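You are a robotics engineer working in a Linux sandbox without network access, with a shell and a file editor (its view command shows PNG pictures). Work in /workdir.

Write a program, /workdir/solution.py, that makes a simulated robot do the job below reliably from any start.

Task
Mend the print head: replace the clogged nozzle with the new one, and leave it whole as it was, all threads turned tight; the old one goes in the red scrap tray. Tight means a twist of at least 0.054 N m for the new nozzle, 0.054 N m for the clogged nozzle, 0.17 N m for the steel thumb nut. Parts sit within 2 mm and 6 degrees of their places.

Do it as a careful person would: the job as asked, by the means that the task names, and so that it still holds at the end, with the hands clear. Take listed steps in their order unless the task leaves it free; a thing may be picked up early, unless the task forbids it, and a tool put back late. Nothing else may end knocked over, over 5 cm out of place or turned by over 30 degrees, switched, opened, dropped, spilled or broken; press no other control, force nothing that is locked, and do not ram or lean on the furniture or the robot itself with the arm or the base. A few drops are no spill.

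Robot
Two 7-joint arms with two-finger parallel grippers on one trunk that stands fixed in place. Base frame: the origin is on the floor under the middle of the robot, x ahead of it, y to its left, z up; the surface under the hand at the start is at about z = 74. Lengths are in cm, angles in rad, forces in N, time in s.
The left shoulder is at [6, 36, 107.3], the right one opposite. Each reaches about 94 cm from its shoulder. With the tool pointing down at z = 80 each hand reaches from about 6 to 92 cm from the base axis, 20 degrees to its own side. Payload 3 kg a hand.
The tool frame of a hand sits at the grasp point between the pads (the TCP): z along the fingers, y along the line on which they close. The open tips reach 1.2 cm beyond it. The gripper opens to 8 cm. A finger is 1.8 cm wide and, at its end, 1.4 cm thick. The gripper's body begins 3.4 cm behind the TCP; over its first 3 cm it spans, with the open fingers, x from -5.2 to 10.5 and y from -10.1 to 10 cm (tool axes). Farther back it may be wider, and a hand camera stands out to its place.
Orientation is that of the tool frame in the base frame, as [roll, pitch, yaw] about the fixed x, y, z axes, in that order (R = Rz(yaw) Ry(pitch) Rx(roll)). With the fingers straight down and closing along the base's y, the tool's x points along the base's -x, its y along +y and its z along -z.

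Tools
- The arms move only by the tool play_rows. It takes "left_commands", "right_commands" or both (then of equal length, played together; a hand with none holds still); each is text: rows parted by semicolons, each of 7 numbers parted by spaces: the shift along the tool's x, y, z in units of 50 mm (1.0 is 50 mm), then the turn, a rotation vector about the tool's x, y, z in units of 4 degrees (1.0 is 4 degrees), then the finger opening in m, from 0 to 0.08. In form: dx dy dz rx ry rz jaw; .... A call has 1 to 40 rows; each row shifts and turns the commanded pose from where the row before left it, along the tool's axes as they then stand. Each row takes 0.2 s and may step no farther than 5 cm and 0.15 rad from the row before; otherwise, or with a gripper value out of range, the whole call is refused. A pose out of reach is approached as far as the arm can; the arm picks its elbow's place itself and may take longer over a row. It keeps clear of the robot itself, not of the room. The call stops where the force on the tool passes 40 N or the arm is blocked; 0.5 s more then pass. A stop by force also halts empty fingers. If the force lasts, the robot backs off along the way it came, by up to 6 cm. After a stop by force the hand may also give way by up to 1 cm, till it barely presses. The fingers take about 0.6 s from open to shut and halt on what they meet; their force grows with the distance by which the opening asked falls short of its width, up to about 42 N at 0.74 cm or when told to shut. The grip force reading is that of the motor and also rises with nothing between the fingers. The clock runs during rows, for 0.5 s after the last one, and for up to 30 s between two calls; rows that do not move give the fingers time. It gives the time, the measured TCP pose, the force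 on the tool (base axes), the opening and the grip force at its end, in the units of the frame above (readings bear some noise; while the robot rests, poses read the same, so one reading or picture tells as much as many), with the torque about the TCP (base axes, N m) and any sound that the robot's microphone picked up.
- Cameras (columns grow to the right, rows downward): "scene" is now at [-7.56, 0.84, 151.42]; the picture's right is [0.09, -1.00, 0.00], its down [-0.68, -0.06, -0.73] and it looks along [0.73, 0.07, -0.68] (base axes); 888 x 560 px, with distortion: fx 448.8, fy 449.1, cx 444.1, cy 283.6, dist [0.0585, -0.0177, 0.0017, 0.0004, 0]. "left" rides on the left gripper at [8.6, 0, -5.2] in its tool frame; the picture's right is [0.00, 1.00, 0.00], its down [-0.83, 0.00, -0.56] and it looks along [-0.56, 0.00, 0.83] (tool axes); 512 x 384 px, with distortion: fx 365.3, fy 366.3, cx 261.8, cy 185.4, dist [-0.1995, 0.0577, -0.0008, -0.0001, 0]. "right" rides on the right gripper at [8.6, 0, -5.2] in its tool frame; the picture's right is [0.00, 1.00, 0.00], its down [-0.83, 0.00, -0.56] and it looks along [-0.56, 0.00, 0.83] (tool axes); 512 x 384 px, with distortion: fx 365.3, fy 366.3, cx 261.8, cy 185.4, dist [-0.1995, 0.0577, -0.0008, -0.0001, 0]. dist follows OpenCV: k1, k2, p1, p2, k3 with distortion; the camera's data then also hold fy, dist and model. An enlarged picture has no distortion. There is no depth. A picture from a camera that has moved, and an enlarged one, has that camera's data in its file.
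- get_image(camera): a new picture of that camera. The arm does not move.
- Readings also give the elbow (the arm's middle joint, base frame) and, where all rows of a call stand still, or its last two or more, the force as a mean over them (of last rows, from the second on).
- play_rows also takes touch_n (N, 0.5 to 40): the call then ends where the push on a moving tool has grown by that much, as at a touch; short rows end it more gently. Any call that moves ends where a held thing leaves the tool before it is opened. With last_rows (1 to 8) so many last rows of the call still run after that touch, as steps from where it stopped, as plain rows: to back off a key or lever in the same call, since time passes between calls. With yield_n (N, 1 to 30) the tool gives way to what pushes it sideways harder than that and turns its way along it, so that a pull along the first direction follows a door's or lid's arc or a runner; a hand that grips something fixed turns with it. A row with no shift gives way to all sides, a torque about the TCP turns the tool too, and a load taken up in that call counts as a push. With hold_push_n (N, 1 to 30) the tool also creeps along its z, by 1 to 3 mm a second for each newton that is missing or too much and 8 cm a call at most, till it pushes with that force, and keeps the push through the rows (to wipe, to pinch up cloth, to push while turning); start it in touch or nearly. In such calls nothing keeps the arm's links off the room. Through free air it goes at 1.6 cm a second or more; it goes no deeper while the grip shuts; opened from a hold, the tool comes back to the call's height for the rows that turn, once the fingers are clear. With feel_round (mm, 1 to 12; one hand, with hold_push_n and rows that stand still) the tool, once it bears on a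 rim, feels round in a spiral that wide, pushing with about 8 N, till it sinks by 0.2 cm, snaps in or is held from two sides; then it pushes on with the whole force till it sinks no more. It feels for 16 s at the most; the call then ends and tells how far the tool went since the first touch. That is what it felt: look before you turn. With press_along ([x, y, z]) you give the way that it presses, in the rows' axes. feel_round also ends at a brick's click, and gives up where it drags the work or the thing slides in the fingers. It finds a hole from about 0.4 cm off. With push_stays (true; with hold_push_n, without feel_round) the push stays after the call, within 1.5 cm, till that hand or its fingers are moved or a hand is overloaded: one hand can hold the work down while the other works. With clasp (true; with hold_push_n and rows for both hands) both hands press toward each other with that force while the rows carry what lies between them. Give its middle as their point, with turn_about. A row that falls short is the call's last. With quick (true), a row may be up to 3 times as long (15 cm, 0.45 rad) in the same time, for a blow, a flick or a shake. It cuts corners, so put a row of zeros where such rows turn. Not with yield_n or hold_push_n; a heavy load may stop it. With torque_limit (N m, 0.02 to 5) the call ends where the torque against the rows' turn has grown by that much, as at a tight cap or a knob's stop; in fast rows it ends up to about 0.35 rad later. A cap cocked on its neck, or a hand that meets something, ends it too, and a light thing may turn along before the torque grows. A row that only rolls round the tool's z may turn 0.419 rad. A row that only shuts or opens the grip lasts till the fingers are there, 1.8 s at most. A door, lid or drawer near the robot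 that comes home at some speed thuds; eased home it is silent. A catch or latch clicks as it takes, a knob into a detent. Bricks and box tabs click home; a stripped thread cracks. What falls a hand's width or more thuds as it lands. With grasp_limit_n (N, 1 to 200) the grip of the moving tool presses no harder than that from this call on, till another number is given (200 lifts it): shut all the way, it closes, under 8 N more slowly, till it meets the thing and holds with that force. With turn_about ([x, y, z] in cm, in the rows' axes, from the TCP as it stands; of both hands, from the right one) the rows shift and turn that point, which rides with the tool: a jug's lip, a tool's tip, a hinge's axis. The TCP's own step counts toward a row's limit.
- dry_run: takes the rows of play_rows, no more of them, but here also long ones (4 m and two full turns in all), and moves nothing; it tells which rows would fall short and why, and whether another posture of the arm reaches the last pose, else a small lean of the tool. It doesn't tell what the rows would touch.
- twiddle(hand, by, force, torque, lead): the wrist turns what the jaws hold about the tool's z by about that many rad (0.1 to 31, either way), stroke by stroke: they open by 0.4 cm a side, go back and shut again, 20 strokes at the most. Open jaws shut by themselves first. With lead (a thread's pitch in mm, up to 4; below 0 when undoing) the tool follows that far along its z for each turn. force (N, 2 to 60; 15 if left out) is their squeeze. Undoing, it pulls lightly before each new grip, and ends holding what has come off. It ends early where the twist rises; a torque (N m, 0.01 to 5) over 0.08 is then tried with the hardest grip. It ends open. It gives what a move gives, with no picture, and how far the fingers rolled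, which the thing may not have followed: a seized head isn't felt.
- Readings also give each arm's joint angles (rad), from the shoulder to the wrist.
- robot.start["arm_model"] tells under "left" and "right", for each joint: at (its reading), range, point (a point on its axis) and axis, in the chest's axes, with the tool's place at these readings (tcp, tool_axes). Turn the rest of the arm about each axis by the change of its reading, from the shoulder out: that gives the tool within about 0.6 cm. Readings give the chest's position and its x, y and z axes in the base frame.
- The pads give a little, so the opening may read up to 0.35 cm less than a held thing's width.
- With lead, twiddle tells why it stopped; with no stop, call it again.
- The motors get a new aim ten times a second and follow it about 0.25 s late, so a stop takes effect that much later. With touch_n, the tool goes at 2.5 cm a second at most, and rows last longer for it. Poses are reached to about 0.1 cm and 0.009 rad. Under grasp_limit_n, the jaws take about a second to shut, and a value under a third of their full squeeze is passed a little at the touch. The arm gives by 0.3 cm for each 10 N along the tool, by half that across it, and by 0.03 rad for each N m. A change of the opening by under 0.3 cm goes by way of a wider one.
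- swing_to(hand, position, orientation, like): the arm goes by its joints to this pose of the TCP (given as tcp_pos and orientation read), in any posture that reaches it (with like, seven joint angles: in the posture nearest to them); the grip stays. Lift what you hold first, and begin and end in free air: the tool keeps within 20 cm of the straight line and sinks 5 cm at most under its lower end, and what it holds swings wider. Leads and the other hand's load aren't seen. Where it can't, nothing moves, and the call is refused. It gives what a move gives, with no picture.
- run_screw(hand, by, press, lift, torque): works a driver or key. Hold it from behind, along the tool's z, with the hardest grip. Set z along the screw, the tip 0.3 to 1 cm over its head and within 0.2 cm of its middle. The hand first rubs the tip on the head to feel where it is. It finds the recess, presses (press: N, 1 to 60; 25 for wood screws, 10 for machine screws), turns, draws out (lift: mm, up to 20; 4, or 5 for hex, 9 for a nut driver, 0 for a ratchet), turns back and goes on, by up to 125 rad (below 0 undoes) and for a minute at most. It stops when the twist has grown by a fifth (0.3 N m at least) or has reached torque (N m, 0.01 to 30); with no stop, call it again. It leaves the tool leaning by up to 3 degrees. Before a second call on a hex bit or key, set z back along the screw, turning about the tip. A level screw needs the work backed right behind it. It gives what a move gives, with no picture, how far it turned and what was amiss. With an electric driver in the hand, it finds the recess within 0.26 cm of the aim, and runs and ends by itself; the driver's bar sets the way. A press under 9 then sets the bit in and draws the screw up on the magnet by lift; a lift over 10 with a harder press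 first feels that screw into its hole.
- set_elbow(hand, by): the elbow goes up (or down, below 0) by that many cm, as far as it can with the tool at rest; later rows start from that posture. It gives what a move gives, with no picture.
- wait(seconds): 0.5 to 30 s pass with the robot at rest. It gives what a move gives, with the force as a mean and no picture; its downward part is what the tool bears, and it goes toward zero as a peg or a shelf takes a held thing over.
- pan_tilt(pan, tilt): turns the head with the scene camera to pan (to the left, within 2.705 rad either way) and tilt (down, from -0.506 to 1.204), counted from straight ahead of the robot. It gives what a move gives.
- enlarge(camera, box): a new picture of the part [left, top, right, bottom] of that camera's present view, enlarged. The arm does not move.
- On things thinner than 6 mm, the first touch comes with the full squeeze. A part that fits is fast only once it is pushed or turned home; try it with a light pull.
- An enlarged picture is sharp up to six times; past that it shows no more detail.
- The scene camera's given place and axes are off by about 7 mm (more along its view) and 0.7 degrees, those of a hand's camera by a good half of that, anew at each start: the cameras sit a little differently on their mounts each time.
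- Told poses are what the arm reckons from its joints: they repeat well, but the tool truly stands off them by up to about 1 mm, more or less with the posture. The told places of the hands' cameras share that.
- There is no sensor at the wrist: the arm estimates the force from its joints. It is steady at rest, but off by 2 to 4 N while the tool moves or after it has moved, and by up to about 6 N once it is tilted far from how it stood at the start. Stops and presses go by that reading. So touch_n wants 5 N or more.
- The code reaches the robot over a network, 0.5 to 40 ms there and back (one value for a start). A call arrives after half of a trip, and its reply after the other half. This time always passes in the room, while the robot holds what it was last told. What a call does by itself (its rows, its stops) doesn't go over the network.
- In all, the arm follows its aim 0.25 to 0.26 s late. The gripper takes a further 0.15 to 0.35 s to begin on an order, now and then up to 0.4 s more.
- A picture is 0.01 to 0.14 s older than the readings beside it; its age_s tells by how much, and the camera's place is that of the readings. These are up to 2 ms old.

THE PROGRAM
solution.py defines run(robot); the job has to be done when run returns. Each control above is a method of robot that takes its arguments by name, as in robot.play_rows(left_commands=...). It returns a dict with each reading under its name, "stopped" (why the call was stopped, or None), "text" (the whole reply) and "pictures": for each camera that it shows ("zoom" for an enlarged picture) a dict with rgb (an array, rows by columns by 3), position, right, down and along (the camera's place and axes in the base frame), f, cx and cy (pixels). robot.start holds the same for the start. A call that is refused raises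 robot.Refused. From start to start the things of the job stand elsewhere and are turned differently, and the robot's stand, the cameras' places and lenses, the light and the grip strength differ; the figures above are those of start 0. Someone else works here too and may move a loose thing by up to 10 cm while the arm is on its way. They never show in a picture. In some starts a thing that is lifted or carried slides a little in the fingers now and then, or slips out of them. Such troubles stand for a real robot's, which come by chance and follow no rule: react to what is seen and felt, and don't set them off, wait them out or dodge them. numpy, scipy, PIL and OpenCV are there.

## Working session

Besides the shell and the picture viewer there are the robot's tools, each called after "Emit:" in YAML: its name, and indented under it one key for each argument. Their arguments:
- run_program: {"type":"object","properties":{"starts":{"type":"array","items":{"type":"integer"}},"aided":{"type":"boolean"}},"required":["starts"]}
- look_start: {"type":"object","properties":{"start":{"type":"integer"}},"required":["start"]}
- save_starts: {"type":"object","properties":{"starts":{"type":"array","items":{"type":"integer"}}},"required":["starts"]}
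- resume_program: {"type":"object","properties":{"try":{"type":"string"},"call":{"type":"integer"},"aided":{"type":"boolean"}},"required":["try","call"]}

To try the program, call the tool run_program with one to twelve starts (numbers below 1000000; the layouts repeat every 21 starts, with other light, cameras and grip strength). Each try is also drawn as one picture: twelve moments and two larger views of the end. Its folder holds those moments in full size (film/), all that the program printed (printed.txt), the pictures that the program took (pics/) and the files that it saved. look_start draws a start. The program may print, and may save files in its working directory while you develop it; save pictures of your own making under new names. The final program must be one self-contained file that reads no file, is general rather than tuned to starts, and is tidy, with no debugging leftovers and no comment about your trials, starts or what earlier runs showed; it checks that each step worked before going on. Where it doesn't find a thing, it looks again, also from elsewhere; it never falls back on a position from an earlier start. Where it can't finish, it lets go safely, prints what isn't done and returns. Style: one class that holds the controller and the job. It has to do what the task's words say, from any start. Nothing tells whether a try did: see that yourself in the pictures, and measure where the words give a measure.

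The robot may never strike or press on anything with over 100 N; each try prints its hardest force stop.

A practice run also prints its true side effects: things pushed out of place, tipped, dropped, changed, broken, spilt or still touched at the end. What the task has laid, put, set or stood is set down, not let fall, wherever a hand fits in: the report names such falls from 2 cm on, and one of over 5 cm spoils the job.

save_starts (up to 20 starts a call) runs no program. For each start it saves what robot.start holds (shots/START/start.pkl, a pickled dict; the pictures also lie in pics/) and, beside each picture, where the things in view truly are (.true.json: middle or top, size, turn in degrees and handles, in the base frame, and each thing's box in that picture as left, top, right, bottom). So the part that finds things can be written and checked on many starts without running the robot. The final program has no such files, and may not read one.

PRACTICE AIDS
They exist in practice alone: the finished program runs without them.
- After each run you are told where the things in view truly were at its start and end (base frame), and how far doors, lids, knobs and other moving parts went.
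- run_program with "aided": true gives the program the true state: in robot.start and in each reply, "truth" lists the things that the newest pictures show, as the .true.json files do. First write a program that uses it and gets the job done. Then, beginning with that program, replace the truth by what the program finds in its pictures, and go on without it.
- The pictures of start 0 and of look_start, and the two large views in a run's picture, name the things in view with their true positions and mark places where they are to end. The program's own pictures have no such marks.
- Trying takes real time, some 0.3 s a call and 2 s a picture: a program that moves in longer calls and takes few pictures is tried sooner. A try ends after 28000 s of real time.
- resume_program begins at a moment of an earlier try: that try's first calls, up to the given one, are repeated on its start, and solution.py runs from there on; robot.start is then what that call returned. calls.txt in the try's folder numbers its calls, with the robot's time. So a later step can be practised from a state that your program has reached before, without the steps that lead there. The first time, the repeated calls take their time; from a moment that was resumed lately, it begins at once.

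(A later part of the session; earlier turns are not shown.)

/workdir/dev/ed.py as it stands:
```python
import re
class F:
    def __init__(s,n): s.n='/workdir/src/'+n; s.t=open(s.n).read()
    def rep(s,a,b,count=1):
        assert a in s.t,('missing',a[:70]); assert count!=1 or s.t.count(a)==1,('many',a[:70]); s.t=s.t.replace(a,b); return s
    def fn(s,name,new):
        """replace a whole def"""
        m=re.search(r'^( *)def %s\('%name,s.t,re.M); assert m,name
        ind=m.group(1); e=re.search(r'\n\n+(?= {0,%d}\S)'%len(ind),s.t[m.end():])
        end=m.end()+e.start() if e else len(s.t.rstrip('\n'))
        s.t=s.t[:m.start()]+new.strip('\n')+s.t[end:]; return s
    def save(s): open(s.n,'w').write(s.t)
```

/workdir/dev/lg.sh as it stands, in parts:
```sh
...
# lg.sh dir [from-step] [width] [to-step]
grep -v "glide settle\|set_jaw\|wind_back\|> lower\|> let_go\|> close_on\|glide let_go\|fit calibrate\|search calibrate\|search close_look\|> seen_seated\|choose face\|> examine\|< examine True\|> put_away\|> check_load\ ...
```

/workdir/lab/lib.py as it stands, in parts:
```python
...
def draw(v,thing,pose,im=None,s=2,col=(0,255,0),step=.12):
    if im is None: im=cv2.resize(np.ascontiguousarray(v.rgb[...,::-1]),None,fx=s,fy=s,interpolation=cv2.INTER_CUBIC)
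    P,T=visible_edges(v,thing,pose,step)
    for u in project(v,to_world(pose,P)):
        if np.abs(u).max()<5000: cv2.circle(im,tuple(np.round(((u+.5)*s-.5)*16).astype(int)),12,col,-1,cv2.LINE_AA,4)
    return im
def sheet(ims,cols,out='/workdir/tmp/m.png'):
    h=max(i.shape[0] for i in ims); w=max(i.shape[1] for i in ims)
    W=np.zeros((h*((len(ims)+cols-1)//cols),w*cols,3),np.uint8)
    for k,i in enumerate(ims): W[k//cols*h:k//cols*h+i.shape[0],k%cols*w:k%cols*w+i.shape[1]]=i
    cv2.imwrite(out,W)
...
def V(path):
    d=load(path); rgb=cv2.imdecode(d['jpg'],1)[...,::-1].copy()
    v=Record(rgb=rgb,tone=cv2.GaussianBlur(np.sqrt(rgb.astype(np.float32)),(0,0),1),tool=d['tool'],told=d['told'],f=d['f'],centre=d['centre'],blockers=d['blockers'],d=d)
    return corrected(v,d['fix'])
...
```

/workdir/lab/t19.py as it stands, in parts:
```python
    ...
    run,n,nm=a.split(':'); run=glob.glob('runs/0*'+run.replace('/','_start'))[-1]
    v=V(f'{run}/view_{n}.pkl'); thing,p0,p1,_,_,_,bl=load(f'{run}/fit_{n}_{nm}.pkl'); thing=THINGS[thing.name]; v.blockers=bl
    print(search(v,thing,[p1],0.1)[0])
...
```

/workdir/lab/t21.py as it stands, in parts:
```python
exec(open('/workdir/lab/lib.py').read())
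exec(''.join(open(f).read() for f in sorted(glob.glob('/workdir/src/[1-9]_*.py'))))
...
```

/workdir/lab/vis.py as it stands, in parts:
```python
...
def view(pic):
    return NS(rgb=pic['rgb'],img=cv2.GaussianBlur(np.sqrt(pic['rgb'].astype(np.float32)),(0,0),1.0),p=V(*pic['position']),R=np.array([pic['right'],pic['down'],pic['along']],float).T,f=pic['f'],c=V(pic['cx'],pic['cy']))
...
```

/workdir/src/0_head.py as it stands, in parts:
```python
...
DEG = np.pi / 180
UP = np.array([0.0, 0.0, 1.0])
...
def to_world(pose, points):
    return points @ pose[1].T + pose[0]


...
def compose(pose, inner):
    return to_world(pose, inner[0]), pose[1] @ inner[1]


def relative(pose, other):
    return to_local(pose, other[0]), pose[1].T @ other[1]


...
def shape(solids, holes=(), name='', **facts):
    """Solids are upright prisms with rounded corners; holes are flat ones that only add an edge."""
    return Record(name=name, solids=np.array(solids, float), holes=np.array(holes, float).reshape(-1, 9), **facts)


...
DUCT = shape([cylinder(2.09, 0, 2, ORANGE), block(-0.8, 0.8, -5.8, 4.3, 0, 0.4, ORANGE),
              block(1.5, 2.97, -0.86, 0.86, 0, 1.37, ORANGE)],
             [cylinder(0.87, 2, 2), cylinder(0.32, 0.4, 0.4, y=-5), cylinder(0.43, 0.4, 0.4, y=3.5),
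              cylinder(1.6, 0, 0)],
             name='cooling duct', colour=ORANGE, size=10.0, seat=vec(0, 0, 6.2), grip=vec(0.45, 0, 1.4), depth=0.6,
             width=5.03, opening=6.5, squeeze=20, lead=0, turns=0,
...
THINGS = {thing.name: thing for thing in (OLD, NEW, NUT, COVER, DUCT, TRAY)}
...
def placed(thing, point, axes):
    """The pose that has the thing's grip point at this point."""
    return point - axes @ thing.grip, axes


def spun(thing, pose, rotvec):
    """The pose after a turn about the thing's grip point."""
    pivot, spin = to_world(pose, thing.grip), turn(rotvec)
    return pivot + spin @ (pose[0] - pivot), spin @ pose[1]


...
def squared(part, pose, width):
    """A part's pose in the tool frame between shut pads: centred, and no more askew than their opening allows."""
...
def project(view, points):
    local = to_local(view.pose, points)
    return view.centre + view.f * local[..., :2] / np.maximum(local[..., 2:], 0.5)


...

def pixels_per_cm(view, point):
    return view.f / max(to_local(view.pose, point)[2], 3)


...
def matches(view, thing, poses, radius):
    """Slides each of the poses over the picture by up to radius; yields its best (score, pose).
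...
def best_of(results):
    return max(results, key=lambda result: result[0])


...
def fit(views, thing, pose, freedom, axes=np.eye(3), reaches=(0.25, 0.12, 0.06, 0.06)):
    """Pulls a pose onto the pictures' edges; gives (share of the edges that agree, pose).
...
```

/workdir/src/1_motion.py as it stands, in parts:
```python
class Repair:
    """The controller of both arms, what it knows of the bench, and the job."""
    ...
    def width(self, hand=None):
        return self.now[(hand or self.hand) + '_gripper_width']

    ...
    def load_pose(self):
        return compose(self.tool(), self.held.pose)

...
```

```bash
cd /workdir; cat lab/lib.py; cp -r src src_v2; time python3 lab/t21.py '028*' '032*' '029*' | cut -c1-170
```

```text
import pickle,time,sys
exec(open('/workdir/src/0_head.py').read())
np.set_printoptions(precision=2,suppress=True,linewidth=160)
def load(f): return pickle.load(open(f,'rb'))
def draw(v,thing,pose,im=None,s=2,col=(0,255,0),step=.12):
    if im is None: im=cv2.resize(np.ascontiguousarray(v.rgb[...,::-1]),None,fx=s,fy=s,interpolation=cv2.INTER_CUBIC)
    P,T=visible_edges(v,thing,pose,step)
    for u in project(v,to_world(pose,P)):
        if np.abs(u).max()<5000: cv2.circle(im,tuple(np.round(((u+.5)*s-.5)*16).astype(int)),12,col,-1,cv2.LINE_AA,4)
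    return im
def sheet(ims,cols,out='/workdir/tmp/m.png'):
    h=max(i.shape[0] for i in ims); w=max(i.shape[1] for i in ims)
    W=np.zeros((h*((len(ims)+cols-1)//cols),w*cols,3),np.uint8)
    for k,i in enumerate(ims): W[k//cols*h:k//cols*h+i.shape[0],k%cols*w:k%cols*w+i.shape[1]]=i
    cv2.imwrite(out,W)
def tr(T,n):
    for t in T:
        if n in t['name'] and ('centre' in t or 'top' in t): return t
import glob
def V(path):
    d=load(path); rgb=cv2.imdecode(d['jpg'],1)[...,::-1].copy()
    v=Record(rgb=rgb,tone=cv2.GaussianBlur(np.sqrt(rgb.astype(np.float32)),(0,0),1),tool=d['tool'],told=d['told'],f=d['f'],centre=d['centre'],blockers=d['blockers'],d=d)
    return corrected(v,d['fix'])
def job(run,step):
    g=globals()
    if 'Repair' not in g: exec(''.join(open(f).read() for f in sorted(glob.glob('/workdir/src/[1-9]_*.py'))),g)
    n,st=load(f'/workdir/runs/{run}/state_{step}.pkl'); j=Repair.__new__(Repair); vars(j).update(st); j.mounted=[THINGS[k] for k in j.mounted]
    j.now={'chest position':[0,0,107.3]}
    return j
def chartim(j,x0=55,x1=115,y0=-55,y1=45,s=10):
    X,Y=np.meshgrid(np.arange(x1,x0,-1/s),np.arange(y1,y0,-1/s),indexing='ij')
    h=j.heights(np.c_[X.ravel(),Y.ravel(),0*X.ravel()]).reshape(X.shape)
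    im=cv2.applyColorMap(np.uint8(np.clip(h*16,0,255)),cv2.COLORMAP_TURBO)
    return im,lambda p:(int((y1-p[1])*s),int((x1-p[0])*s))
028_start29/view_222 nozzle pitch 70 ok 1 first 0.48 best 0.74 n 13 moved [ 0.02 -0.04  0.01] err [0.   0.28 0.22] tilt 5/0 0.7s
028_start29/view_230 nozzle pitch 75 ok 1 first 0.78 best 0.78 n 1 moved [ 0.03 -0.07 -0.06] err [0.03 0.22 0.09] tilt 1/7 0.1s
028_start29/view_238 nozzle pitch 74 ok 1 first 0.79 best 0.79 n 1 moved [-0.01 -0.05 -0.07] err [ 0.06  0.11 -0.05] tilt 3/8 0.1s
028_start29/view_246 nozzle pitch 71 ok 1 first 0.83 best 0.83 n 1 moved [ 0.01 -0.12 -0.08] err [ 0.1   0.08 -0.04] tilt 3/6 0.1s
028_start29/view_327 cover pitch -25 ok 1 first 0.83 best 0.83 n 1 moved [-0.03  0.11 -0.02] err [-0.03  0.02  0.07] tilt 0/0 0.1s
028_start29/view_455 nut pitch -0 ok 1 first 0.66 best 0.87 n 13 moved [-0.    0.09 -0.2 ] err [ 0.04  0.09 -0.12] tilt 1/0 0.8s
028_start30/view_165 nozzle pitch 0 ok 1 first 0.63 best 0.89 n 13 moved [-0.08 -0.04 -0.1 ] err [-0.05 -0.16  0.13] tilt 2/1 0.8s
028_start30/view_244 cover pitch -0 ok 1 first 0.73 best 0.78 n 13 moved [-0.03 -0.13  0.03] err [-0.03 -0.22  0.03] tilt 1/0 0.8s
028_start32/view_242 nozzle pitch -25 ok 1 first 0.49 best 0.57 n 13 moved [-0.03 -0.09  0.04] err [-0.04 -0.19 -0.  ] tilt 7/1 0.9s
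028_start32/view_250 nozzle pitch -26 ok 1 first 0.54 best 0.54 n 13 moved [-0.    0.    0.02] err [-0.05 -0.01 -0.11] tilt 1/1 1.0s
028_start32/view_258 nozzle pitch -27 ok 1 first 0.52 best 0.68 n 13 moved [-0.03 -0.08  0.05] err [-0.01 -0.12 -0.01] tilt 5/1 0.8s
028_start32/view_266 nozzle pitch -21 ok 1 first 0.45 best 0.56 n 13 moved [ 0.1   0.1  -0.31] err [ 0.14 -0.11 -0.37] tilt 1/8 0.8s
028_start32/view_274 nozzle pitch -24 ok 1 first 0.46 best 0.57 n 13 moved [ 0.07  0.03 -0.02] err [ 0.12 -0.23 -0.08] tilt 8/9 0.8s
028_start32/view_282 nozzle pitch -26 ok 1 first 0.47 best 0.47 n 13 moved [0.08 0.13 0.03] err [ 0.09 -0.15  0.  ] tilt 3/7 0.7s
028_start32/view_380 nut pitch 0 ok 1 first 0.68 best 0.86 n 13 moved [-0.1  -0.13 -0.06] err [-0.1  -0.21 -0.1 ] tilt 1/0 1.0s
028_start35/view_248 nozzle pitch 48 ok 1 first 0.61 best 0.64 n 13 moved [0.01 0.01 0.  ] err [0.1  0.22 0.01] tilt 1/24 1.0s
028_start35/view_256 nozzle pitch 48 ok 1 first 0.57 best 0.57 n 13 moved [ 0.03 -0.02  0.01] err [ 0.19  0.14 -0.06] tilt 2/25 0.7s
028_start38/view_298 duct pitch -0 ok 1 first 0.66 best 0.87 n 13 moved [-0.05 -0.1   0.05] err [-0.01 -0.05  0.06] tilt 2/4 1.3s
028_start41/view_195 nozzle pitch 70 ok 1 first 0.49 best 0.81 n 13 moved [0.06 0.1  0.24] err [-0.12 -0.04  0.19] tilt 7/2 0.8s
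028_start41/view_203 nozzle pitch 78 ok 1 first 0.77 best 0.77 n 1 moved [ 0.03  0.03 -0.06] err [-0.02  0.06  0.1 ] tilt 1/6 0.1s
028_start41/view_259 cover pitch -0 ok 1 first 0.50 best 0.76 n 13 moved [-0.09  0.06 -0.78] err [-0.01  0.06  0.09] tilt 1/1 0.8s
028_start41/view_507 nut pitch -1 ok 1 first 0.65 best 0.89 n 13 moved [-0.05 -0.09 -0.22] err [ 0.   -0.14 -0.07] tilt 2/2 0.8s
029_start23/view_165 nozzle pitch -18 ok 1 first 0.61 best 0.61 n 13 moved [-0.02 -0.03  0.  ] err [ 0.06 -0.09  0.15] tilt 9/1 0.7s
029_start23/view_221 cover pitch -0 ok 1 first 0.71 best 0.89 n 13 moved [0.01 0.05 0.1 ] err [-0.    0.15  0.09] tilt 1/0 0.8s
029_start26/view_161 nozzle pitch -0 ok 1 first 0.55 best 0.64 n 13 moved [ 0.04  0.1  -0.26] err [-0.   -0.06  0.13] tilt 2/4 0.8s
029_start35/view_229 nozzle pitch -40 ok 1 first 0.73 best 0.86 n 13 moved [-0.06  0.01 -0.16] err [-0.05  0.06 -0.13] tilt 2/2 0.7s
029_start37/view_228 cover pitch -0 ok 1 first 0.71 best 0.95 n 13 moved [-0.11  0.1   0.04] err [-0.11 -0.01 -0.02] tilt 1/0 0.8s
029_start38/view_244 cover pitch -2 ok 1 first 0.46 best 0.85 n 13 moved [ 0.   -0.06  0.13] err [-0.07 -0.13 -0.06] tilt 6/7 0.7s
029_start38/view_307 nut pitch 55 ok 1 first 0.86 best 0.86 n 1 moved [ 0.01  0.07 -0.07] err [ 0.03  0.08 -0.06] tilt 0/0 0.1s
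029_start39/view_217 cover pitch -1 ok 1 first 0.42 best 0.50 n 13 moved [-0.06  0.1  -0.48] err [-0.02 -0.12  0.67] tilt 12/0 1.0s
029_start39/view_224 cover pitch 12 ok 1 first 0.44 best 0.90 n 13 moved [ 0.03 -0.02 -0.55] err [ 0.06 -0.13  0.08] tilt 13/12 0.8s
032_start31/view_180 nozzle pitch -11 ok 1 first 0.75 best 0.75 n 13 moved [ 0.   -0.04  0.02] err [ 0.07 -0.11 -0.  ] tilt 2/2 0.8s
032_start35/view_337 nozzle pitch -55 ok 1 first 0.86 best 0.86 n 1 moved [-0.06  0.   -0.05] err [-0.07  0.14 -0.03] tilt 1/0 0.1s
032_start43/view_272 nozzle pitch -40 ok 1 first 0.75 best 0.78 n 13 moved [ 0.02 -0.03  0.01] err [ 0.08 -0.03  0.07] tilt 3/1 0.7s
032_start43/view_328 cover pitch -1 ok 1 first 0.53 best 0.94 n 13 moved [ 0.06 -0.16  0.02] err [ 0.05 -0.19 -0.03] tilt 1/0 0.7s
032_start49/view_282 nozzle pitch 70 ok 1 first 0.52 best 0.52 n 13 moved [-0.   -0.01 -0.01] err [-0.12 -0.09 -0.26] tilt 2/1 0.8s
032_start49/view_289 nozzle pitch 72 ok 1 first 0.56 best 0.59 n 13 moved [-0.01 -0.01  0.  ] err [-0.07 -0.13 -0.21] tilt 1/2 0.8s
032_start49/view_297 nozzle pitch 71 ok 1 first 0.45 best 0.55 n 13 moved [-0.03 -0.02  0.  ] err [-0.1  -0.15 -0.17] tilt 4/1 0.5s
032_start49/view_304 nozzle pitch 75 ok 1 first 0.46 best 0.57 n 13 moved [ 0.01 -0.   -0.29] err [-0.16 -0.1  -0.5 ] tilt 4/4 0.5s
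032_start49/view_312 nozzle pitch 79 ok 1 first 0.52 best 0.61 n 13 moved [-0.02 -0.02 -0.6 ] err [-0.06 -0.09 -1.1 ] tilt 12/8 0.8s
032_start49/view_376 nozzle pitch 70 ok 1 first 0.49 best 0.62 n 13 moved [-0.04 -0.03 -0.6 ] err [-0.1  -0.01 -0.8 ] tilt 11/0 0.6s
032_start49/view_402 nozzle pitch 2 ok 1 first 0.49 best 0.73 n 13 moved [ 0.06 -0.06 -0.09] err [ 0.03 -0.09  0.05] tilt 2/3 0.6s
032_start49/view_495 cover pitch 55 ok 1 first 0.52 best 0.81 n 13 moved [0.14 0.01 0.47] err [0.21 0.08 0.15] tilt 8/0 0.5s
032_start49/view_505 cover pitch 63 ok 1 first 0.39 best 0.81 n 13 moved [-0.01 -0.05  0.09] err [0.15 0.07 0.1 ] tilt 8/0 0.3s
032_start49/view_512 cover pitch 71 ok 1 first 0.38 best 0.55 n 13 moved [-0.09 -0.09  0.21] err [ 0.18  0.29 -0.18] tilt 12/4 0.4s
032_start49/view_519 cover pitch 82 ok 1 first 0.32 best 0.51 n 13 moved [-0.04 -0.13  0.31] err [0.18 0.25 0.01] tilt 11/5 0.4s
032_start49/view_528 cover pitch 90 ok 1 first 0.42 best 0.62 n 13 moved [ 0.01 -0.05  0.25] err [0.17 0.17 0.23] tilt 9/14 0.4s
032_start49/view_537 cover pitch 82 ok 1 first 0.42 best 0.81 n 13 moved [-0.04 -0.11 -0.1 ] err [0.17 0.04 0.14] tilt 2/5 0.6s
032_start49/view_546 cover pitch 80 ok 1 first 0.52 best 0.85 n 13 moved [-0.02 -0.08 -0.11] err [ 0.08 -0.09  0.02] tilt 3/3 0.5s
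032_start49/view_555 cover pitch 78 ok 1 first 0.47 best 0.84 n 13 moved [ 0.    0.02 -0.01] err [ 0.13 -0.07 -0.04] tilt 0/1 0.6s
real	0m11.604s
user	0m20.919s
sys	0m0.316s
```

```bash
cd /workdir; cat > tmp/e1.py <<'EOF'
import sys; sys.path.insert(0,'/workdir/dev')
from ed import F
F('2_see.py').fn('check_load','''
    def check_load(self, view):
        """Measures how the part sits between the fingers; tells whether it was seen there."""
        part, tool = self.held.part, self.tool()
        pose = compose(tool, squared(part, self.held.pose, self.width()))
        freedom = 0.1, 0.03, 0.15, 0.015 + 0.5 * max(0, self.width() - part.width), 0.06, 0.02 * (part is DUCT)
        best = fit([view], part, pose, freedom, tool[1], (0.15, 0.1, 0.06))
        shifts = [-down * UP for down in (0, 0.25, 0.5, 0.75)] + [down * view.pose[1][:, 1] for down in (-0.4, -0.2, 0.2, 0.4)]
        for tilt, shift in product((0, -8, 8), shifts) if best[0] < 0.8 else ():
            position, axes = spun(part, pose, tilt * DEG * tool[1][:, 1])
            share, other = fit([view], part, (position + shift, axes), freedom, tool[1], (0.2, 0.1, 0.06))
            best = best_of([best, (share - 0.03 - 0.1 * np.linalg.norm(shift) - 0.004 * abs(tilt), other)])
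        if best[0] > 0.45:
            self.held.pose = relative(tool, best[1])
        return best[0] > 0.45
''').save()
EOF
python3 tmp/e1.py; time python3 lab/t21.py '028*' '032*' '029*' | cut -c5-170
```

```text
start29/view_222 nozzle pitch 70 ok 1 first 0.48 best 0.86 n 25 moved [ 0.05 -0.18  0.05] err [0.04 0.07 0.26] tilt 2/0 1.4s
start29/view_230 nozzle pitch 75 ok 1 first 0.78 best 0.85 n 25 moved [ 0.03 -0.07 -0.06] err [0.03 0.22 0.09] tilt 1/7 1.8s
start29/view_238 nozzle pitch 74 ok 1 first 0.79 best 0.88 n 25 moved [ 0.01 -0.1  -0.07] err [ 0.09 -0.   -0.05] tilt 9/8 1.6s
start29/view_246 nozzle pitch 71 ok 1 first 0.83 best 0.83 n 1 moved [ 0.01 -0.12 -0.08] err [ 0.1   0.08 -0.04] tilt 3/6 0.1s
start29/view_327 cover pitch -25 ok 1 first 0.83 best 0.83 n 1 moved [-0.03  0.11 -0.02] err [-0.03  0.02  0.07] tilt 0/0 0.1s
start29/view_455 nut pitch -0 ok 1 first 0.66 best 0.86 n 25 moved [ 0.    0.08 -0.2 ] err [ 0.04  0.09 -0.11] tilt 1/0 1.8s
start30/view_165 nozzle pitch 0 ok 1 first 0.63 best 0.90 n 25 moved [-0.1   0.01 -0.06] err [-0.06 -0.11  0.17] tilt 3/1 1.6s
start30/view_244 cover pitch -0 ok 1 first 0.73 best 0.79 n 25 moved [-0.04 -0.15  0.02] err [-0.04 -0.25  0.02] tilt 1/0 1.7s
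start32/view_242 nozzle pitch -25 ok 1 first 0.49 best 0.61 n 25 moved [-0.02 -0.   -0.  ] err [-0.11 -0.03 -0.05] tilt 2/1 1.6s
start32/view_250 nozzle pitch -26 ok 1 first 0.54 best 0.54 n 25 moved [-0.    0.    0.02] err [-0.05 -0.01 -0.11] tilt 1/1 1.7s
start32/view_258 nozzle pitch -27 ok 1 first 0.52 best 0.56 n 25 moved [ 0.01 -0.01  0.02] err [-0.   -0.01 -0.04] tilt 1/1 1.6s
start32/view_266 nozzle pitch -21 ok 1 first 0.45 best 0.59 n 25 moved [0.19 0.04 0.11] err [ 0.28 -0.23  0.06] tilt 8/8 1.7s
start32/view_274 nozzle pitch -24 ok 1 first 0.46 best 0.53 n 25 moved [0.09 0.16 0.09] err [0.01 0.01 0.02] tilt 8/9 1.7s
start32/view_282 nozzle pitch -26 ok 1 first 0.47 best 0.55 n 25 moved [0.09 0.14 0.04] err [ 0.07 -0.12  0.01] tilt 6/7 1.5s
start32/view_380 nut pitch 0 ok 1 first 0.68 best 0.84 n 25 moved [-0.1  -0.13 -0.06] err [-0.1  -0.21 -0.1 ] tilt 1/0 1.9s
start35/view_248 nozzle pitch 48 ok 1 first 0.61 best 0.61 n 25 moved [0.01 0.01 0.  ] err [0.1  0.22 0.01] tilt 1/24 1.6s
start35/view_256 nozzle pitch 48 ok 1 first 0.57 best 0.61 n 25 moved [ 0.03 -0.02  0.01] err [ 0.19  0.14 -0.06] tilt 2/25 1.6s
start38/view_298 duct pitch -0 ok 1 first 0.66 best 0.90 n 25 moved [-0.04 -0.14  0.02] err [-0.01 -0.09  0.03] tilt 2/4 2.7s
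start41/view_195 nozzle pitch 70 ok 1 first 0.49 best 0.87 n 25 moved [0.13 0.16 0.09] err [-0.01  0.06  0.04] tilt 2/2 1.6s
start41/view_203 nozzle pitch 78 ok 1 first 0.77 best 0.86 n 25 moved [ 0.04  0.05 -0.03] err [0.04 0.11 0.13] tilt 6/6 1.7s
start41/view_259 cover pitch -0 ok 1 first 0.50 best 0.94 n 25 moved [-0.06 -0.02 -0.88] err [ 0.01 -0.01 -0.01] tilt 1/1 1.6s
start41/view_507 nut pitch -1 ok 1 first 0.65 best 0.90 n 25 moved [-0.05 -0.08 -0.21] err [ 0.   -0.13 -0.06] tilt 2/2 1.8s
start23/view_165 nozzle pitch -18 ok 1 first 0.61 best 0.72 n 25 moved [0.2  0.2  0.34] err [0.31 0.21 0.49] tilt 8/1 1.6s
start23/view_221 cover pitch -0 ok 1 first 0.71 best 0.90 n 25 moved [0.01 0.07 0.09] err [0.   0.17 0.08] tilt 1/0 1.8s
start26/view_161 nozzle pitch -0 ok 1 first 0.55 best 0.72 n 25 moved [ 0.04  0.08 -0.24] err [-0.   -0.09  0.15] tilt 1/4 1.6s
start35/view_229 nozzle pitch -40 ok 1 first 0.73 best 0.88 n 25 moved [-0.05  0.02 -0.16] err [-0.04  0.06 -0.13] tilt 2/2 1.5s
start37/view_228 cover pitch -0 ok 1 first 0.71 best 0.95 n 25 moved [-0.12  0.12  0.03] err [-0.11  0.   -0.03] tilt 1/0 1.5s
start38/view_244 cover pitch -2 ok 1 first 0.46 best 0.85 n 25 moved [ 0.01 -0.08  0.12] err [-0.06 -0.15 -0.07] tilt 6/7 1.7s
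start38/view_307 nut pitch 55 ok 1 first 0.86 best 0.86 n 1 moved [ 0.01  0.07 -0.07] err [ 0.03  0.08 -0.06] tilt 0/0 0.1s
start39/view_217 cover pitch -1 ok 0 first 0.42 best 0.53 n 25 moved [0. 0. 0.] err [ 0.02 -0.17  1.14] tilt 0/0 1.6s
start39/view_224 cover pitch 12 ok 1 first 0.44 best 0.90 n 25 moved [ 0.03 -0.03 -0.56] err [ 0.07 -0.14  0.07] tilt 13/12 1.5s
start31/view_180 nozzle pitch -11 ok 1 first 0.75 best 0.75 n 25 moved [ 0.   -0.04  0.02] err [ 0.07 -0.11 -0.  ] tilt 2/2 1.7s
start35/view_337 nozzle pitch -55 ok 1 first 0.86 best 0.86 n 1 moved [-0.06  0.   -0.05] err [-0.07  0.14 -0.03] tilt 1/0 0.1s
start43/view_272 nozzle pitch -40 ok 1 first 0.75 best 0.77 n 25 moved [ 0.02 -0.03  0.01] err [ 0.08 -0.03  0.07] tilt 3/1 1.9s
start43/view_328 cover pitch -1 ok 1 first 0.53 best 0.93 n 25 moved [ 0.04 -0.18  0.01] err [ 0.03 -0.22 -0.04] tilt 1/0 2.3s
start49/view_282 nozzle pitch 70 ok 1 first 0.52 best 0.80 n 25 moved [0.2  0.11 0.12] err [ 0.09  0.04 -0.12] tilt 1/1 1.8s
start49/view_289 nozzle pitch 72 ok 1 first 0.56 best 0.56 n 25 moved [-0.01 -0.01  0.  ] err [-0.07 -0.13 -0.21] tilt 1/2 2.1s
start49/view_297 nozzle pitch 71 ok 1 first 0.45 best 0.59 n 25 moved [-0.04 -0.03 -0.02] err [-0.12 -0.16 -0.19] tilt 5/1 2.3s
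start49/view_304 nozzle pitch 75 ok 1 first 0.46 best 0.56 n 25 moved [-0.   -0.01 -0.25] err [-0.17 -0.11 -0.46] tilt 4/4 1.3s
start49/view_312 nozzle pitch 79 ok 1 first 0.52 best 0.77 n 25 moved [0.26 0.17 0.31] err [ 0.16  0.04 -0.2 ] tilt 3/8 1.6s
start49/view_376 nozzle pitch 70 ok 1 first 0.49 best 0.86 n 25 moved [0.23 0.14 0.23] err [0.09 0.07 0.02] tilt 0/0 1.8s
start49/view_402 nozzle pitch 2 ok 1 first 0.49 best 0.70 n 25 moved [ 0.06 -0.04 -0.09] err [ 0.03 -0.08  0.06] tilt 2/3 2.0s
start49/view_495 cover pitch 55 ok 1 first 0.52 best 0.64 n 25 moved [0.09 0.05 0.09] err [ 0.16  0.13 -0.22] tilt 9/0 1.5s
start49/view_505 cover pitch 63 ok 1 first 0.39 best 0.81 n 25 moved [-0.03 -0.15  0.08] err [ 0.11 -0.06  0.09] tilt 0/0 1.0s
start49/view_512 cover pitch 71 ok 1 first 0.38 best 0.60 n 25 moved [-0.18 -0.29  0.3 ] err [ 0.08  0.06 -0.09] tilt 6/4 1.0s
start49/view_519 cover pitch 82 ok 0 first 0.32 best 0.48 n 25 moved [0. 0. 0.] err [ 0.2   0.33 -0.3 ] tilt 1/5 1.0s
start49/view_528 cover pitch 90 ok 0 first 0.42 best 0.43 n 25 moved [0. 0. 0.] err [ 0.17  0.26 -0.02] tilt 6/14 1.0s
start49/view_537 cover pitch 82 ok 1 first 0.42 best 0.71 n 25 moved [-0.05  0.04  0.04] err [0.15 0.15 0.28] tilt 11/5 1.7s
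start49/view_546 cover pitch 80 ok 1 first 0.52 best 0.52 n 25 moved [-0.06  0.03 -0.04] err [0.04 0.02 0.08] tilt 3/3 1.9s
start49/view_555 cover pitch 78 ok 1 first 0.47 best 0.82 n 25 moved [-0.    0.02 -0.03] err [ 0.12 -0.07 -0.05] tilt 1/1 2.0s
real	0m26.581s
user	0m48.586s
sys	0m0.353s
```

```bash
cd /workdir; cat > lab/t22.py <<'EOF'
exec(open('/workdir/lab/lib.py').read())
exec(''.join(open(f).read() for f in sorted(glob.glob('/workdir/src/[1-9]_*.py'))))
ims=[]
for a in sys.argv[1:]:
    run,n=a.split(':'); run=glob.glob('runs/0*'+run.replace('/','_start'))[-1]
    v=V(f'{run}/view_{n}.pkl'); d=v.d
    j=Repair.__new__(Repair); j.now=d['now']; j.hand=d['camera']; j.held=d['held']; j.held.part=part=THINGS[j.held.part.name]
    im=draw(v,part,j.load_pose(),s=2,step=.1,col=(0,0,255))
    j.check_load(v)
    draw(v,part,j.load_pose(),im,step=.08)
    h,w=im.shape[:2]; c=np.int32(project(v,to_world(j.load_pose(),part.grip))*2); r=int(pixels_per_cm(v,j.load_pose()[0])*2*2.6)
    im=cv2.warpAffine(im,np.float32([[250/r,0,250-c[0]*250/r],[0,250/r,250-c[1]*250/r]]),(500,500))
    ims.append(im)
sheet(ims,3)
EOF
python3 lab/t22.py 29/23:165 28/32:242 32/49:495 29/39:217 32/49:289 32/49:546
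```

```text
(no output)
```

View /workdir/tmp/m.png

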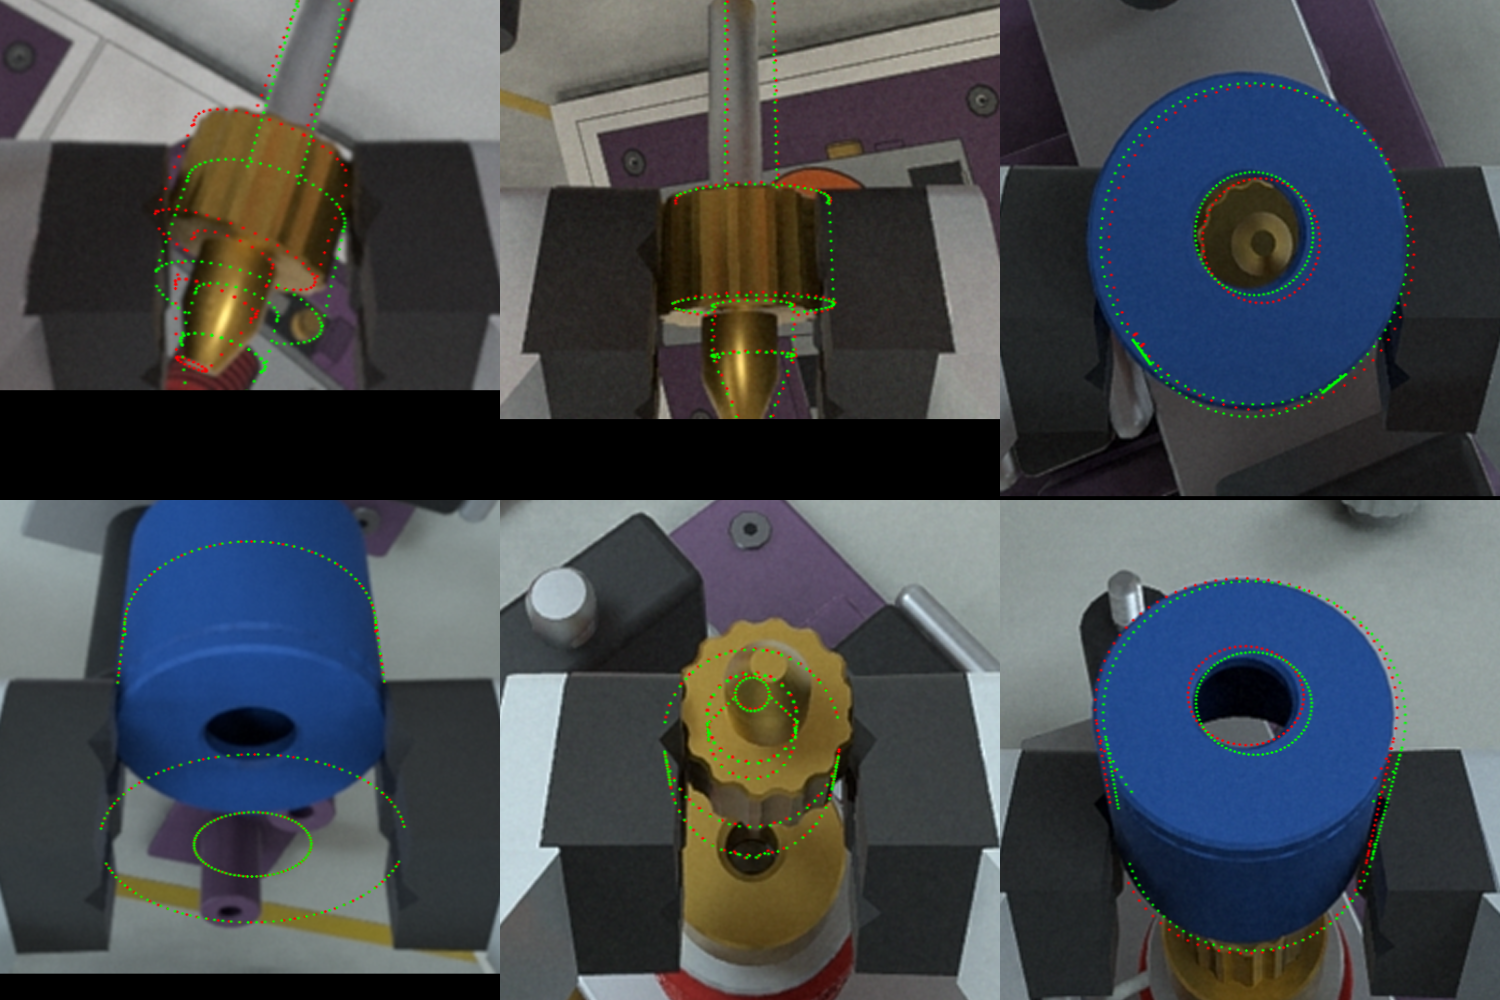

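```bash
cd /workdir; cat > tmp/e1.py <<'EOF'
import sys; sys.path.insert(0,'/workdir/dev')
from ed import F
F('2_see.py').fn('check_load','''
    def check_load(self, view):
        """Measures how the part sits between the fingers; tells whether it was seen there."""
        part, tool = self.held.part, self.tool()
        pose = compose(tool, squared(part, self.held.pose, self.width()))
        freedom = 0.1, 0.06, 0.15, 0.015 + 0.5 * max(0, self.width() - part.width), 0.06, 0.02 * (part is DUCT)
        best = fit([view], part, pose, freedom, tool[1], (0.15, 0.1, 0.06))
        if best[0] < 0.8:
            guesses = [(0.05 * down + 0.004 * abs(tilt), spun(part, (pose[0] - down * UP, pose[1]), tilt * DEG * tool[1][:, 1]))
                       for tilt, down in product((0, -8, 8, -16, 16), (0, 0.5, 1.0))]
            hits = matches(view, part, [guess for _, guess in guesses], 0.5)
            ranked = sorted(zip(hits, guesses), key=lambda pair: pair[1][0] - pair[0][0])
            for (_, hit), (doubt, guess) in ranked[:8]:
                start = placed(part, nearest_on_ray(view, to_world(hit, part.grip), to_world(guess, part.grip)), guess[1])
                share, other = fit([view], part, start, freedom, tool[1], (0.12, 0.08, 0.06))
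                best = best_of([best, (share - doubt - 0.02, other)])
        if best[0] > 0.45:
            self.held.pose = relative(tool, best[1])
        return best[0] > 0.45
''').save()
F('0_head.py').rep('''def pixels_per_cm(''','''def nearest_on_ray(view, through, point):
    """The place on the line of sight through one point that is nearest to another."""
    ray = through - view.pose[0]
    return through + ray * ((point - through) @ ray) / (ray @ ray)


def pixels_per_cm(''').save()
EOF
python3 tmp/e1.py; time python3 lab/t21.py '028*' '032*' '029*' | cut -c5-170
```

```text
start29/view_222 nozzle pitch 70 ok 1 first 0.45 best 0.91 n 9 moved [ 0.07 -0.3  -0.42] err [ 0.06 -0.03 -0.21] tilt 0/0 1.5s
start29/view_230 nozzle pitch 75 ok 1 first 0.79 best 0.91 n 9 moved [ 0.08 -0.26 -0.37] err [ 0.08 -0.04 -0.22] tilt 7/7 1.7s
start29/view_238 nozzle pitch 74 ok 1 first 0.78 best 0.91 n 9 moved [ 0.03 -0.21 -0.38] err [ 0.11 -0.1  -0.36] tilt 8/8 1.4s
start29/view_246 nozzle pitch 71 ok 1 first 0.85 best 0.85 n 1 moved [ 0.01 -0.11 -0.07] err [ 0.11  0.08 -0.03] tilt 3/6 0.1s
start29/view_327 cover pitch -25 ok 1 first 0.83 best 0.83 n 1 moved [-0.03  0.11 -0.02] err [-0.03  0.02  0.07] tilt 0/0 0.2s
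start29/view_455 nut pitch -0 ok 1 first 0.67 best 0.86 n 9 moved [ 0.01  0.03 -0.17] err [ 0.05  0.04 -0.08] tilt 1/0 1.1s
start30/view_165 nozzle pitch 0 ok 1 first 0.68 best 0.90 n 9 moved [-0.08 -0.19 -0.21] err [-0.04 -0.29  0.02] tilt 1/1 1.1s
start30/view_244 cover pitch -0 ok 1 first 0.72 best 0.78 n 9 moved [-0.06 -0.16  0.03] err [-0.05 -0.25  0.02] tilt 1/0 0.5s
start32/view_242 nozzle pitch -25 ok 1 first 0.53 best 0.87 n 9 moved [-0.05 -0.17  0.06] err [-0.1  -0.23  0.01] tilt 2/1 1.2s
start32/view_250 nozzle pitch -26 ok 1 first 0.51 best 0.80 n 9 moved [-0.1  -0.12  0.07] err [-0.13 -0.15 -0.05] tilt 1/1 1.4s
start32/view_258 nozzle pitch -27 ok 1 first 0.51 best 0.78 n 9 moved [-0.05 -0.14  0.04] err [-0.05 -0.15 -0.02] tilt 2/1 1.7s
start32/view_266 nozzle pitch -21 ok 1 first 0.42 best 0.83 n 9 moved [ 0.03 -0.13 -0.07] err [-0.01 -0.29 -0.12] tilt 8/8 1.6s
start32/view_274 nozzle pitch -24 ok 1 first 0.57 best 0.81 n 9 moved [-0.02 -0.01  0.05] err [-0.05 -0.2  -0.02] tilt 2/9 1.0s
start32/view_282 nozzle pitch -26 ok 1 first 0.47 best 0.75 n 9 moved [-0.06  0.01  0.  ] err [-0.04 -0.29 -0.02] tilt 1/7 1.5s
start35/view_248 nozzle pitch 48 ok 1 first 0.58 best 0.67 n 9 moved [ 0.23 -0.33 -0.5 ] err [ 0.31 -0.13 -0.5 ] tilt 2/24 1.5s
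start35/view_256 nozzle pitch 48 ok 1 first 0.53 best 0.72 n 9 moved [ 0.04  0.11 -1.  ] err [ 0.16  0.28 -1.06] tilt 4/25 1.5s
start38/view_298 duct pitch -0 ok 1 first 0.65 best 0.76 n 9 moved [-0.03 -0.09 -0.05] err [-0.01 -0.01 -0.11] tilt 7/4 2.5s
start41/view_195 nozzle pitch 70 ok 1 first 0.50 best 0.90 n 9 moved [0.12 0.18 0.04] err [-0.01  0.08 -0.02] tilt 2/2 1.4s
start41/view_203 nozzle pitch 78 ok 1 first 0.77 best 0.90 n 9 moved [ 0.16  0.18 -0.4 ] err [ 0.15  0.23 -0.24] tilt 5/6 1.8s
start41/view_259 cover pitch -0 ok 1 first 0.50 best 0.94 n 9 moved [-0.08  0.   -0.85] err [-0.    0.01  0.02] tilt 1/1 1.7s
start41/view_507 nut pitch -1 ok 1 first 0.65 best 0.89 n 9 moved [-0.09 -0.01 -0.17] err [-0.03 -0.06 -0.02] tilt 2/2 1.6s
start23/view_165 nozzle pitch -18 ok 1 first 0.59 best 0.63 n 9 moved [ 0.   -0.03 -0.01] err [ 0.07 -0.09  0.14] tilt 9/1 1.3s
start23/view_221 cover pitch -0 ok 1 first 0.71 best 0.89 n 9 moved [0.02 0.06 0.09] err [0.   0.16 0.08] tilt 1/0 1.2s
start26/view_161 nozzle pitch -0 ok 1 first 0.57 best 0.76 n 9 moved [-0.01 -0.02 -0.16] err [-0.04 -0.18  0.23] tilt 1/4 1.3s
start35/view_229 nozzle pitch -40 ok 1 first 0.73 best 0.85 n 9 moved [-0.06  0.02 -0.17] err [-0.04  0.07 -0.14] tilt 1/2 1.0s
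start37/view_228 cover pitch -0 ok 1 first 0.72 best 0.94 n 9 moved [-0.12  0.1   0.04] err [-0.12 -0.01 -0.02] tilt 1/0 0.8s
start38/view_244 cover pitch -2 ok 1 first 0.45 best 0.86 n 9 moved [-0.01 -0.08  0.13] err [-0.08 -0.14 -0.06] tilt 6/7 1.4s
start38/view_307 nut pitch 55 ok 1 first 0.86 best 0.86 n 1 moved [-0.01  0.08 -0.06] err [ 0.02  0.09 -0.05] tilt 0/0 0.1s
start39/view_217 cover pitch -1 ok 1 first 0.42 best 0.84 n 9 moved [-0.01 -0.02 -1.05] err [ 0.   -0.19  0.09] tilt 2/0 1.1s
start39/view_224 cover pitch 12 ok 1 first 0.44 best 0.90 n 9 moved [ 0.03 -0.03 -0.56] err [ 0.06 -0.14  0.07] tilt 13/12 1.4s
start41/view_262 nut pitch -1 ok 1 first 0.74 best 0.74 n 9 moved [-0.04 -0.1  -0.08] err [-0.05  0.07 -0.03] tilt 2/1 0.8s
start35/view_337 nozzle pitch -55 ok 1 first 0.85 best 0.85 n 1 moved [-0.07  0.01 -0.05] err [-0.07  0.15 -0.02] tilt 1/0 0.3s
start43/view_272 nozzle pitch -40 ok 1 first 0.76 best 0.79 n 9 moved [ 0.02 -0.04  0.01] err [ 0.08 -0.04  0.06] tilt 3/1 1.9s
start43/view_328 cover pitch -1 ok 1 first 0.64 best 0.94 n 9 moved [ 0.09 -0.14  0.04] err [ 0.08 -0.18 -0.01] tilt 1/0 1.7s
start49/view_282 nozzle pitch 70 ok 1 first 0.48 best 0.88 n 9 moved [0.24 0.11 0.1 ] err [ 0.13  0.03 -0.15] tilt 2/1 1.1s
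start49/view_289 nozzle pitch 72 ok 1 first 0.55 best 0.93 n 9 moved [0.25 0.09 0.07] err [ 0.18 -0.03 -0.14] tilt 1/2 1.4s
start49/view_297 nozzle pitch 71 ok 1 first 0.43 best 0.93 n 9 moved [0.28 0.12 0.1 ] err [ 0.23  0.02 -0.08] tilt 0/1 1.4s
start49/view_304 nozzle pitch 75 ok 1 first 0.45 best 0.90 n 9 moved [0.27 0.09 0.08] err [ 0.14  0.03 -0.13] tilt 0/4 1.2s
start49/view_312 nozzle pitch 79 ok 1 first 0.49 best 0.88 n 9 moved [0.34 0.22 0.19] err [ 0.27  0.13 -0.31] tilt 8/8 1.4s
start49/view_376 nozzle pitch 70 ok 1 first 0.48 best 0.95 n 9 moved [0.28 0.17 0.08] err [ 0.14  0.08 -0.13] tilt 1/0 0.8s
start49/view_402 nozzle pitch 2 ok 1 first 0.55 best 0.76 n 9 moved [ 0.15 -0.04 -0.12] err [ 0.17 -0.04  0.03] tilt 8/3 0.8s
start49/view_495 cover pitch 55 ok 1 first 0.50 best 0.78 n 9 moved [ 0.11 -0.11  0.3 ] err [ 0.16 -0.08 -0.02] tilt 0/0 0.5s
start49/view_505 cover pitch 63 ok 1 first 0.41 best 0.79 n 9 moved [-0.03 -0.15  0.08] err [ 0.12 -0.07  0.09] tilt 1/0 1.1s
start49/view_512 cover pitch 71 ok 1 first 0.41 best 0.78 n 9 moved [-0.17 -0.43  0.35] err [ 0.08 -0.1  -0.05] tilt 2/4 0.7s
start49/view_519 cover pitch 82 ok 1 first 0.30 best 0.84 n 9 moved [-0.08 -0.44  0.33] err [ 0.11 -0.13  0.02] tilt 4/5 0.5s
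start49/view_528 cover pitch 90 ok 1 first 0.49 best 0.80 n 9 moved [-0.01 -0.22  0.12] err [ 0.14 -0.02  0.11] tilt 14/14 0.7s
start49/view_537 cover pitch 82 ok 1 first 0.61 best 0.82 n 9 moved [-0.03 -0.11 -0.09] err [0.18 0.03 0.14] tilt 2/5 1.7s
start49/view_546 cover pitch 80 ok 1 first 0.54 best 0.84 n 9 moved [-0.01 -0.12 -0.16] err [ 0.09 -0.13 -0.03] tilt 2/3 1.5s
start49/view_555 cover pitch 78 ok 1 first 0.55 best 0.81 n 9 moved [ 0.02  0.02 -0.  ] err [ 0.15 -0.08 -0.03] tilt 1/1 1.3s
real	0m21.437s
user	0m34.949s
sys	0m0.862s
```

```bash
cd /workdir; sed -i 's/(0.05 \* down + 0.004/(0.14 * down + 0.004/' src/2_see.py; time python3 lab/t21.py '028*' '032*' '029*' | cut -c5-170 | awk '{print $1,$2,$4,$8,$10,$0}' | sed 's/^\([^ ]* [^ ]* [^ ]* [^ ]* [^ ]*\) .* moved/\1/' | sed 's/ [0-9.]*s$//'
```

```text
start29/view_222 nozzle 70 0.45 0.91 [ 0.07 -0.3  -0.42] err [ 0.06 -0.03 -0.21] tilt 0/0
start29/view_230 nozzle 75 0.79 0.91 [ 0.04 -0.06 -0.05] err [0.04 0.22 0.11] tilt 1/7
start29/view_238 nozzle 74 0.78 0.91 [ 0.03 -0.08 -0.03] err [ 0.11  0.02 -0.01] tilt 9/8
start29/view_246 nozzle 71 0.85 0.85 [ 0.01 -0.11 -0.07] err [ 0.11  0.08 -0.03] tilt 3/6
start29/view_327 cover -25 0.83 0.83 [-0.03  0.11 -0.02] err [-0.03  0.02  0.07] tilt 0/0
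start29/view_455 nut -0 0.67 0.86 [ 0.01  0.03 -0.17] err [ 0.05  0.04 -0.08] tilt 1/0
start30/view_165 nozzle 0 0.68 0.90 [-0.11  0.02 -0.09] err [-0.08 -0.07  0.14] tilt 1/1
start30/view_244 cover -0 0.72 0.78 [-0.06 -0.16  0.03] err [-0.05 -0.25  0.02] tilt 1/0
start32/view_242 nozzle -25 0.53 0.87 [-0.05 -0.17  0.06] err [-0.1  -0.23  0.01] tilt 2/1
start32/view_250 nozzle -26 0.51 0.80 [-0.1  -0.12  0.07] err [-0.13 -0.15 -0.05] tilt 1/1
start32/view_258 nozzle -27 0.51 0.78 [-0.11 -0.09  0.01] err [-0.13 -0.09 -0.04] tilt 1/1
start32/view_266 nozzle -21 0.42 0.83 [-0.06 -0.06 -0.05] err [-0.1  -0.22 -0.1 ] tilt 8/8
start32/view_274 nozzle -24 0.57 0.81 [-0.02 -0.01  0.05] err [-0.05 -0.2  -0.02] tilt 2/9
start32/view_282 nozzle -26 0.47 0.75 [-0.06  0.01  0.  ] err [-0.04 -0.29 -0.02] tilt 1/7
start35/view_248 nozzle 48 0.58 0.67 [ 0.23 -0.33 -0.5 ] err [ 0.31 -0.13 -0.5 ] tilt 2/24
start35/view_256 nozzle 48 0.53 0.64 [ 0.2   0.05 -0.01] err [ 0.36  0.22 -0.08] tilt 1/25
start38/view_298 duct -0 0.65 0.76 [-0.03 -0.09 -0.05] err [-0.01 -0.01 -0.11] tilt 7/4
start41/view_195 nozzle 70 0.50 0.90 [0.12 0.18 0.04] err [-0.01  0.08 -0.02] tilt 2/2
start41/view_203 nozzle 78 0.77 0.90 [ 0.16  0.18 -0.4 ] err [ 0.15  0.23 -0.24] tilt 5/6
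start41/view_259 cover -0 0.50 0.94 [-0.08  0.   -0.85] err [-0.    0.01  0.02] tilt 1/1
start41/view_507 nut -1 0.65 0.89 [-0.09 -0.01 -0.17] err [-0.03 -0.06 -0.02] tilt 2/2
start23/view_165 nozzle -18 0.59 0.63 [ 0.   -0.03 -0.01] err [ 0.07 -0.09  0.14] tilt 9/1
start23/view_221 cover -0 0.71 0.89 [0.02 0.06 0.09] err [0.   0.16 0.08] tilt 1/0
start26/view_161 nozzle -0 0.57 0.76 [-0.01 -0.02 -0.16] err [-0.04 -0.18  0.23] tilt 1/4
start35/view_229 nozzle -40 0.73 0.85 [-0.06  0.02 -0.17] err [-0.04  0.07 -0.14] tilt 1/2
start37/view_228 cover -0 0.72 0.94 [-0.12  0.1   0.04] err [-0.12 -0.01 -0.02] tilt 1/0
start38/view_244 cover -2 0.45 0.86 [-0.01 -0.08  0.13] err [-0.08 -0.14 -0.06] tilt 6/7
start38/view_307 nut 55 0.86 0.86 [-0.01  0.08 -0.06] err [ 0.02  0.09 -0.05] tilt 0/0
start39/view_217 cover -1 0.42 0.84 [-0.01 -0.02 -1.05] err [ 0.   -0.19  0.09] tilt 2/0
start39/view_224 cover 12 0.44 0.90 [ 0.03 -0.03 -0.56] err [ 0.06 -0.14  0.07] tilt 13/12
start41/view_262 nut -1 0.74 0.74 [-0.04 -0.1  -0.08] err [-0.05  0.07 -0.03] tilt 2/1
start35/view_337 nozzle -55 0.85 0.85 [-0.07  0.01 -0.05] err [-0.07  0.15 -0.02] tilt 1/0
start43/view_272 nozzle -40 0.76 0.79 [ 0.02 -0.04  0.01] err [ 0.08 -0.04  0.06] tilt 3/1
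start43/view_328 cover -1 0.64 0.94 [ 0.09 -0.14  0.04] err [ 0.08 -0.18 -0.01] tilt 1/0
start49/view_282 nozzle 70 0.48 0.88 [0.24 0.11 0.1 ] err [ 0.13  0.03 -0.15] tilt 2/1
start49/view_289 nozzle 72 0.55 0.93 [0.25 0.09 0.07] err [ 0.18 -0.03 -0.14] tilt 1/2
start49/view_297 nozzle 71 0.43 0.93 [0.28 0.12 0.1 ] err [ 0.23  0.02 -0.08] tilt 0/1
start49/view_304 nozzle 75 0.45 0.90 [0.27 0.09 0.08] err [ 0.14  0.03 -0.13] tilt 0/4
start49/view_312 nozzle 79 0.49 0.88 [0.34 0.22 0.19] err [ 0.27  0.13 -0.31] tilt 8/8
start49/view_376 nozzle 70 0.48 0.95 [0.28 0.17 0.08] err [ 0.14  0.08 -0.13] tilt 1/0
start49/view_402 nozzle 2 0.55 0.76 [ 0.15 -0.04 -0.12] err [ 0.17 -0.04  0.03] tilt 8/3
start49/view_495 cover 55 0.50 0.78 [ 0.11 -0.11  0.3 ] err [ 0.16 -0.08 -0.02] tilt 0/0
start49/view_505 cover 63 0.41 0.79 [-0.03 -0.15  0.08] err [ 0.12 -0.07  0.09] tilt 1/0
start49/view_512 cover 71 0.41 0.78 [-0.17 -0.43  0.35] err [ 0.08 -0.1  -0.05] tilt 2/4
start49/view_519 cover 82 0.30 0.84 [-0.08 -0.44  0.33] err [ 0.11 -0.13  0.02] tilt 4/5
start49/view_528 cover 90 0.49 0.80 [-0.01 -0.22  0.12] err [ 0.14 -0.02  0.11] tilt 14/14
start49/view_537 cover 82 0.61 0.82 [-0.03 -0.11 -0.09] err [0.18 0.03 0.14] tilt 2/5
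start49/view_546 cover 80 0.54 0.84 [ 0.01 -0.04 -0.06] err [ 0.11 -0.06  0.07] tilt 4/3
start49/view_555 cover 78 0.55 0.81 [ 0.02  0.02 -0.  ] err [ 0.15 -0.08 -0.03] tilt 1/1
real	0m17.767s
user	0m29.354s
sys	0m0.768s
```

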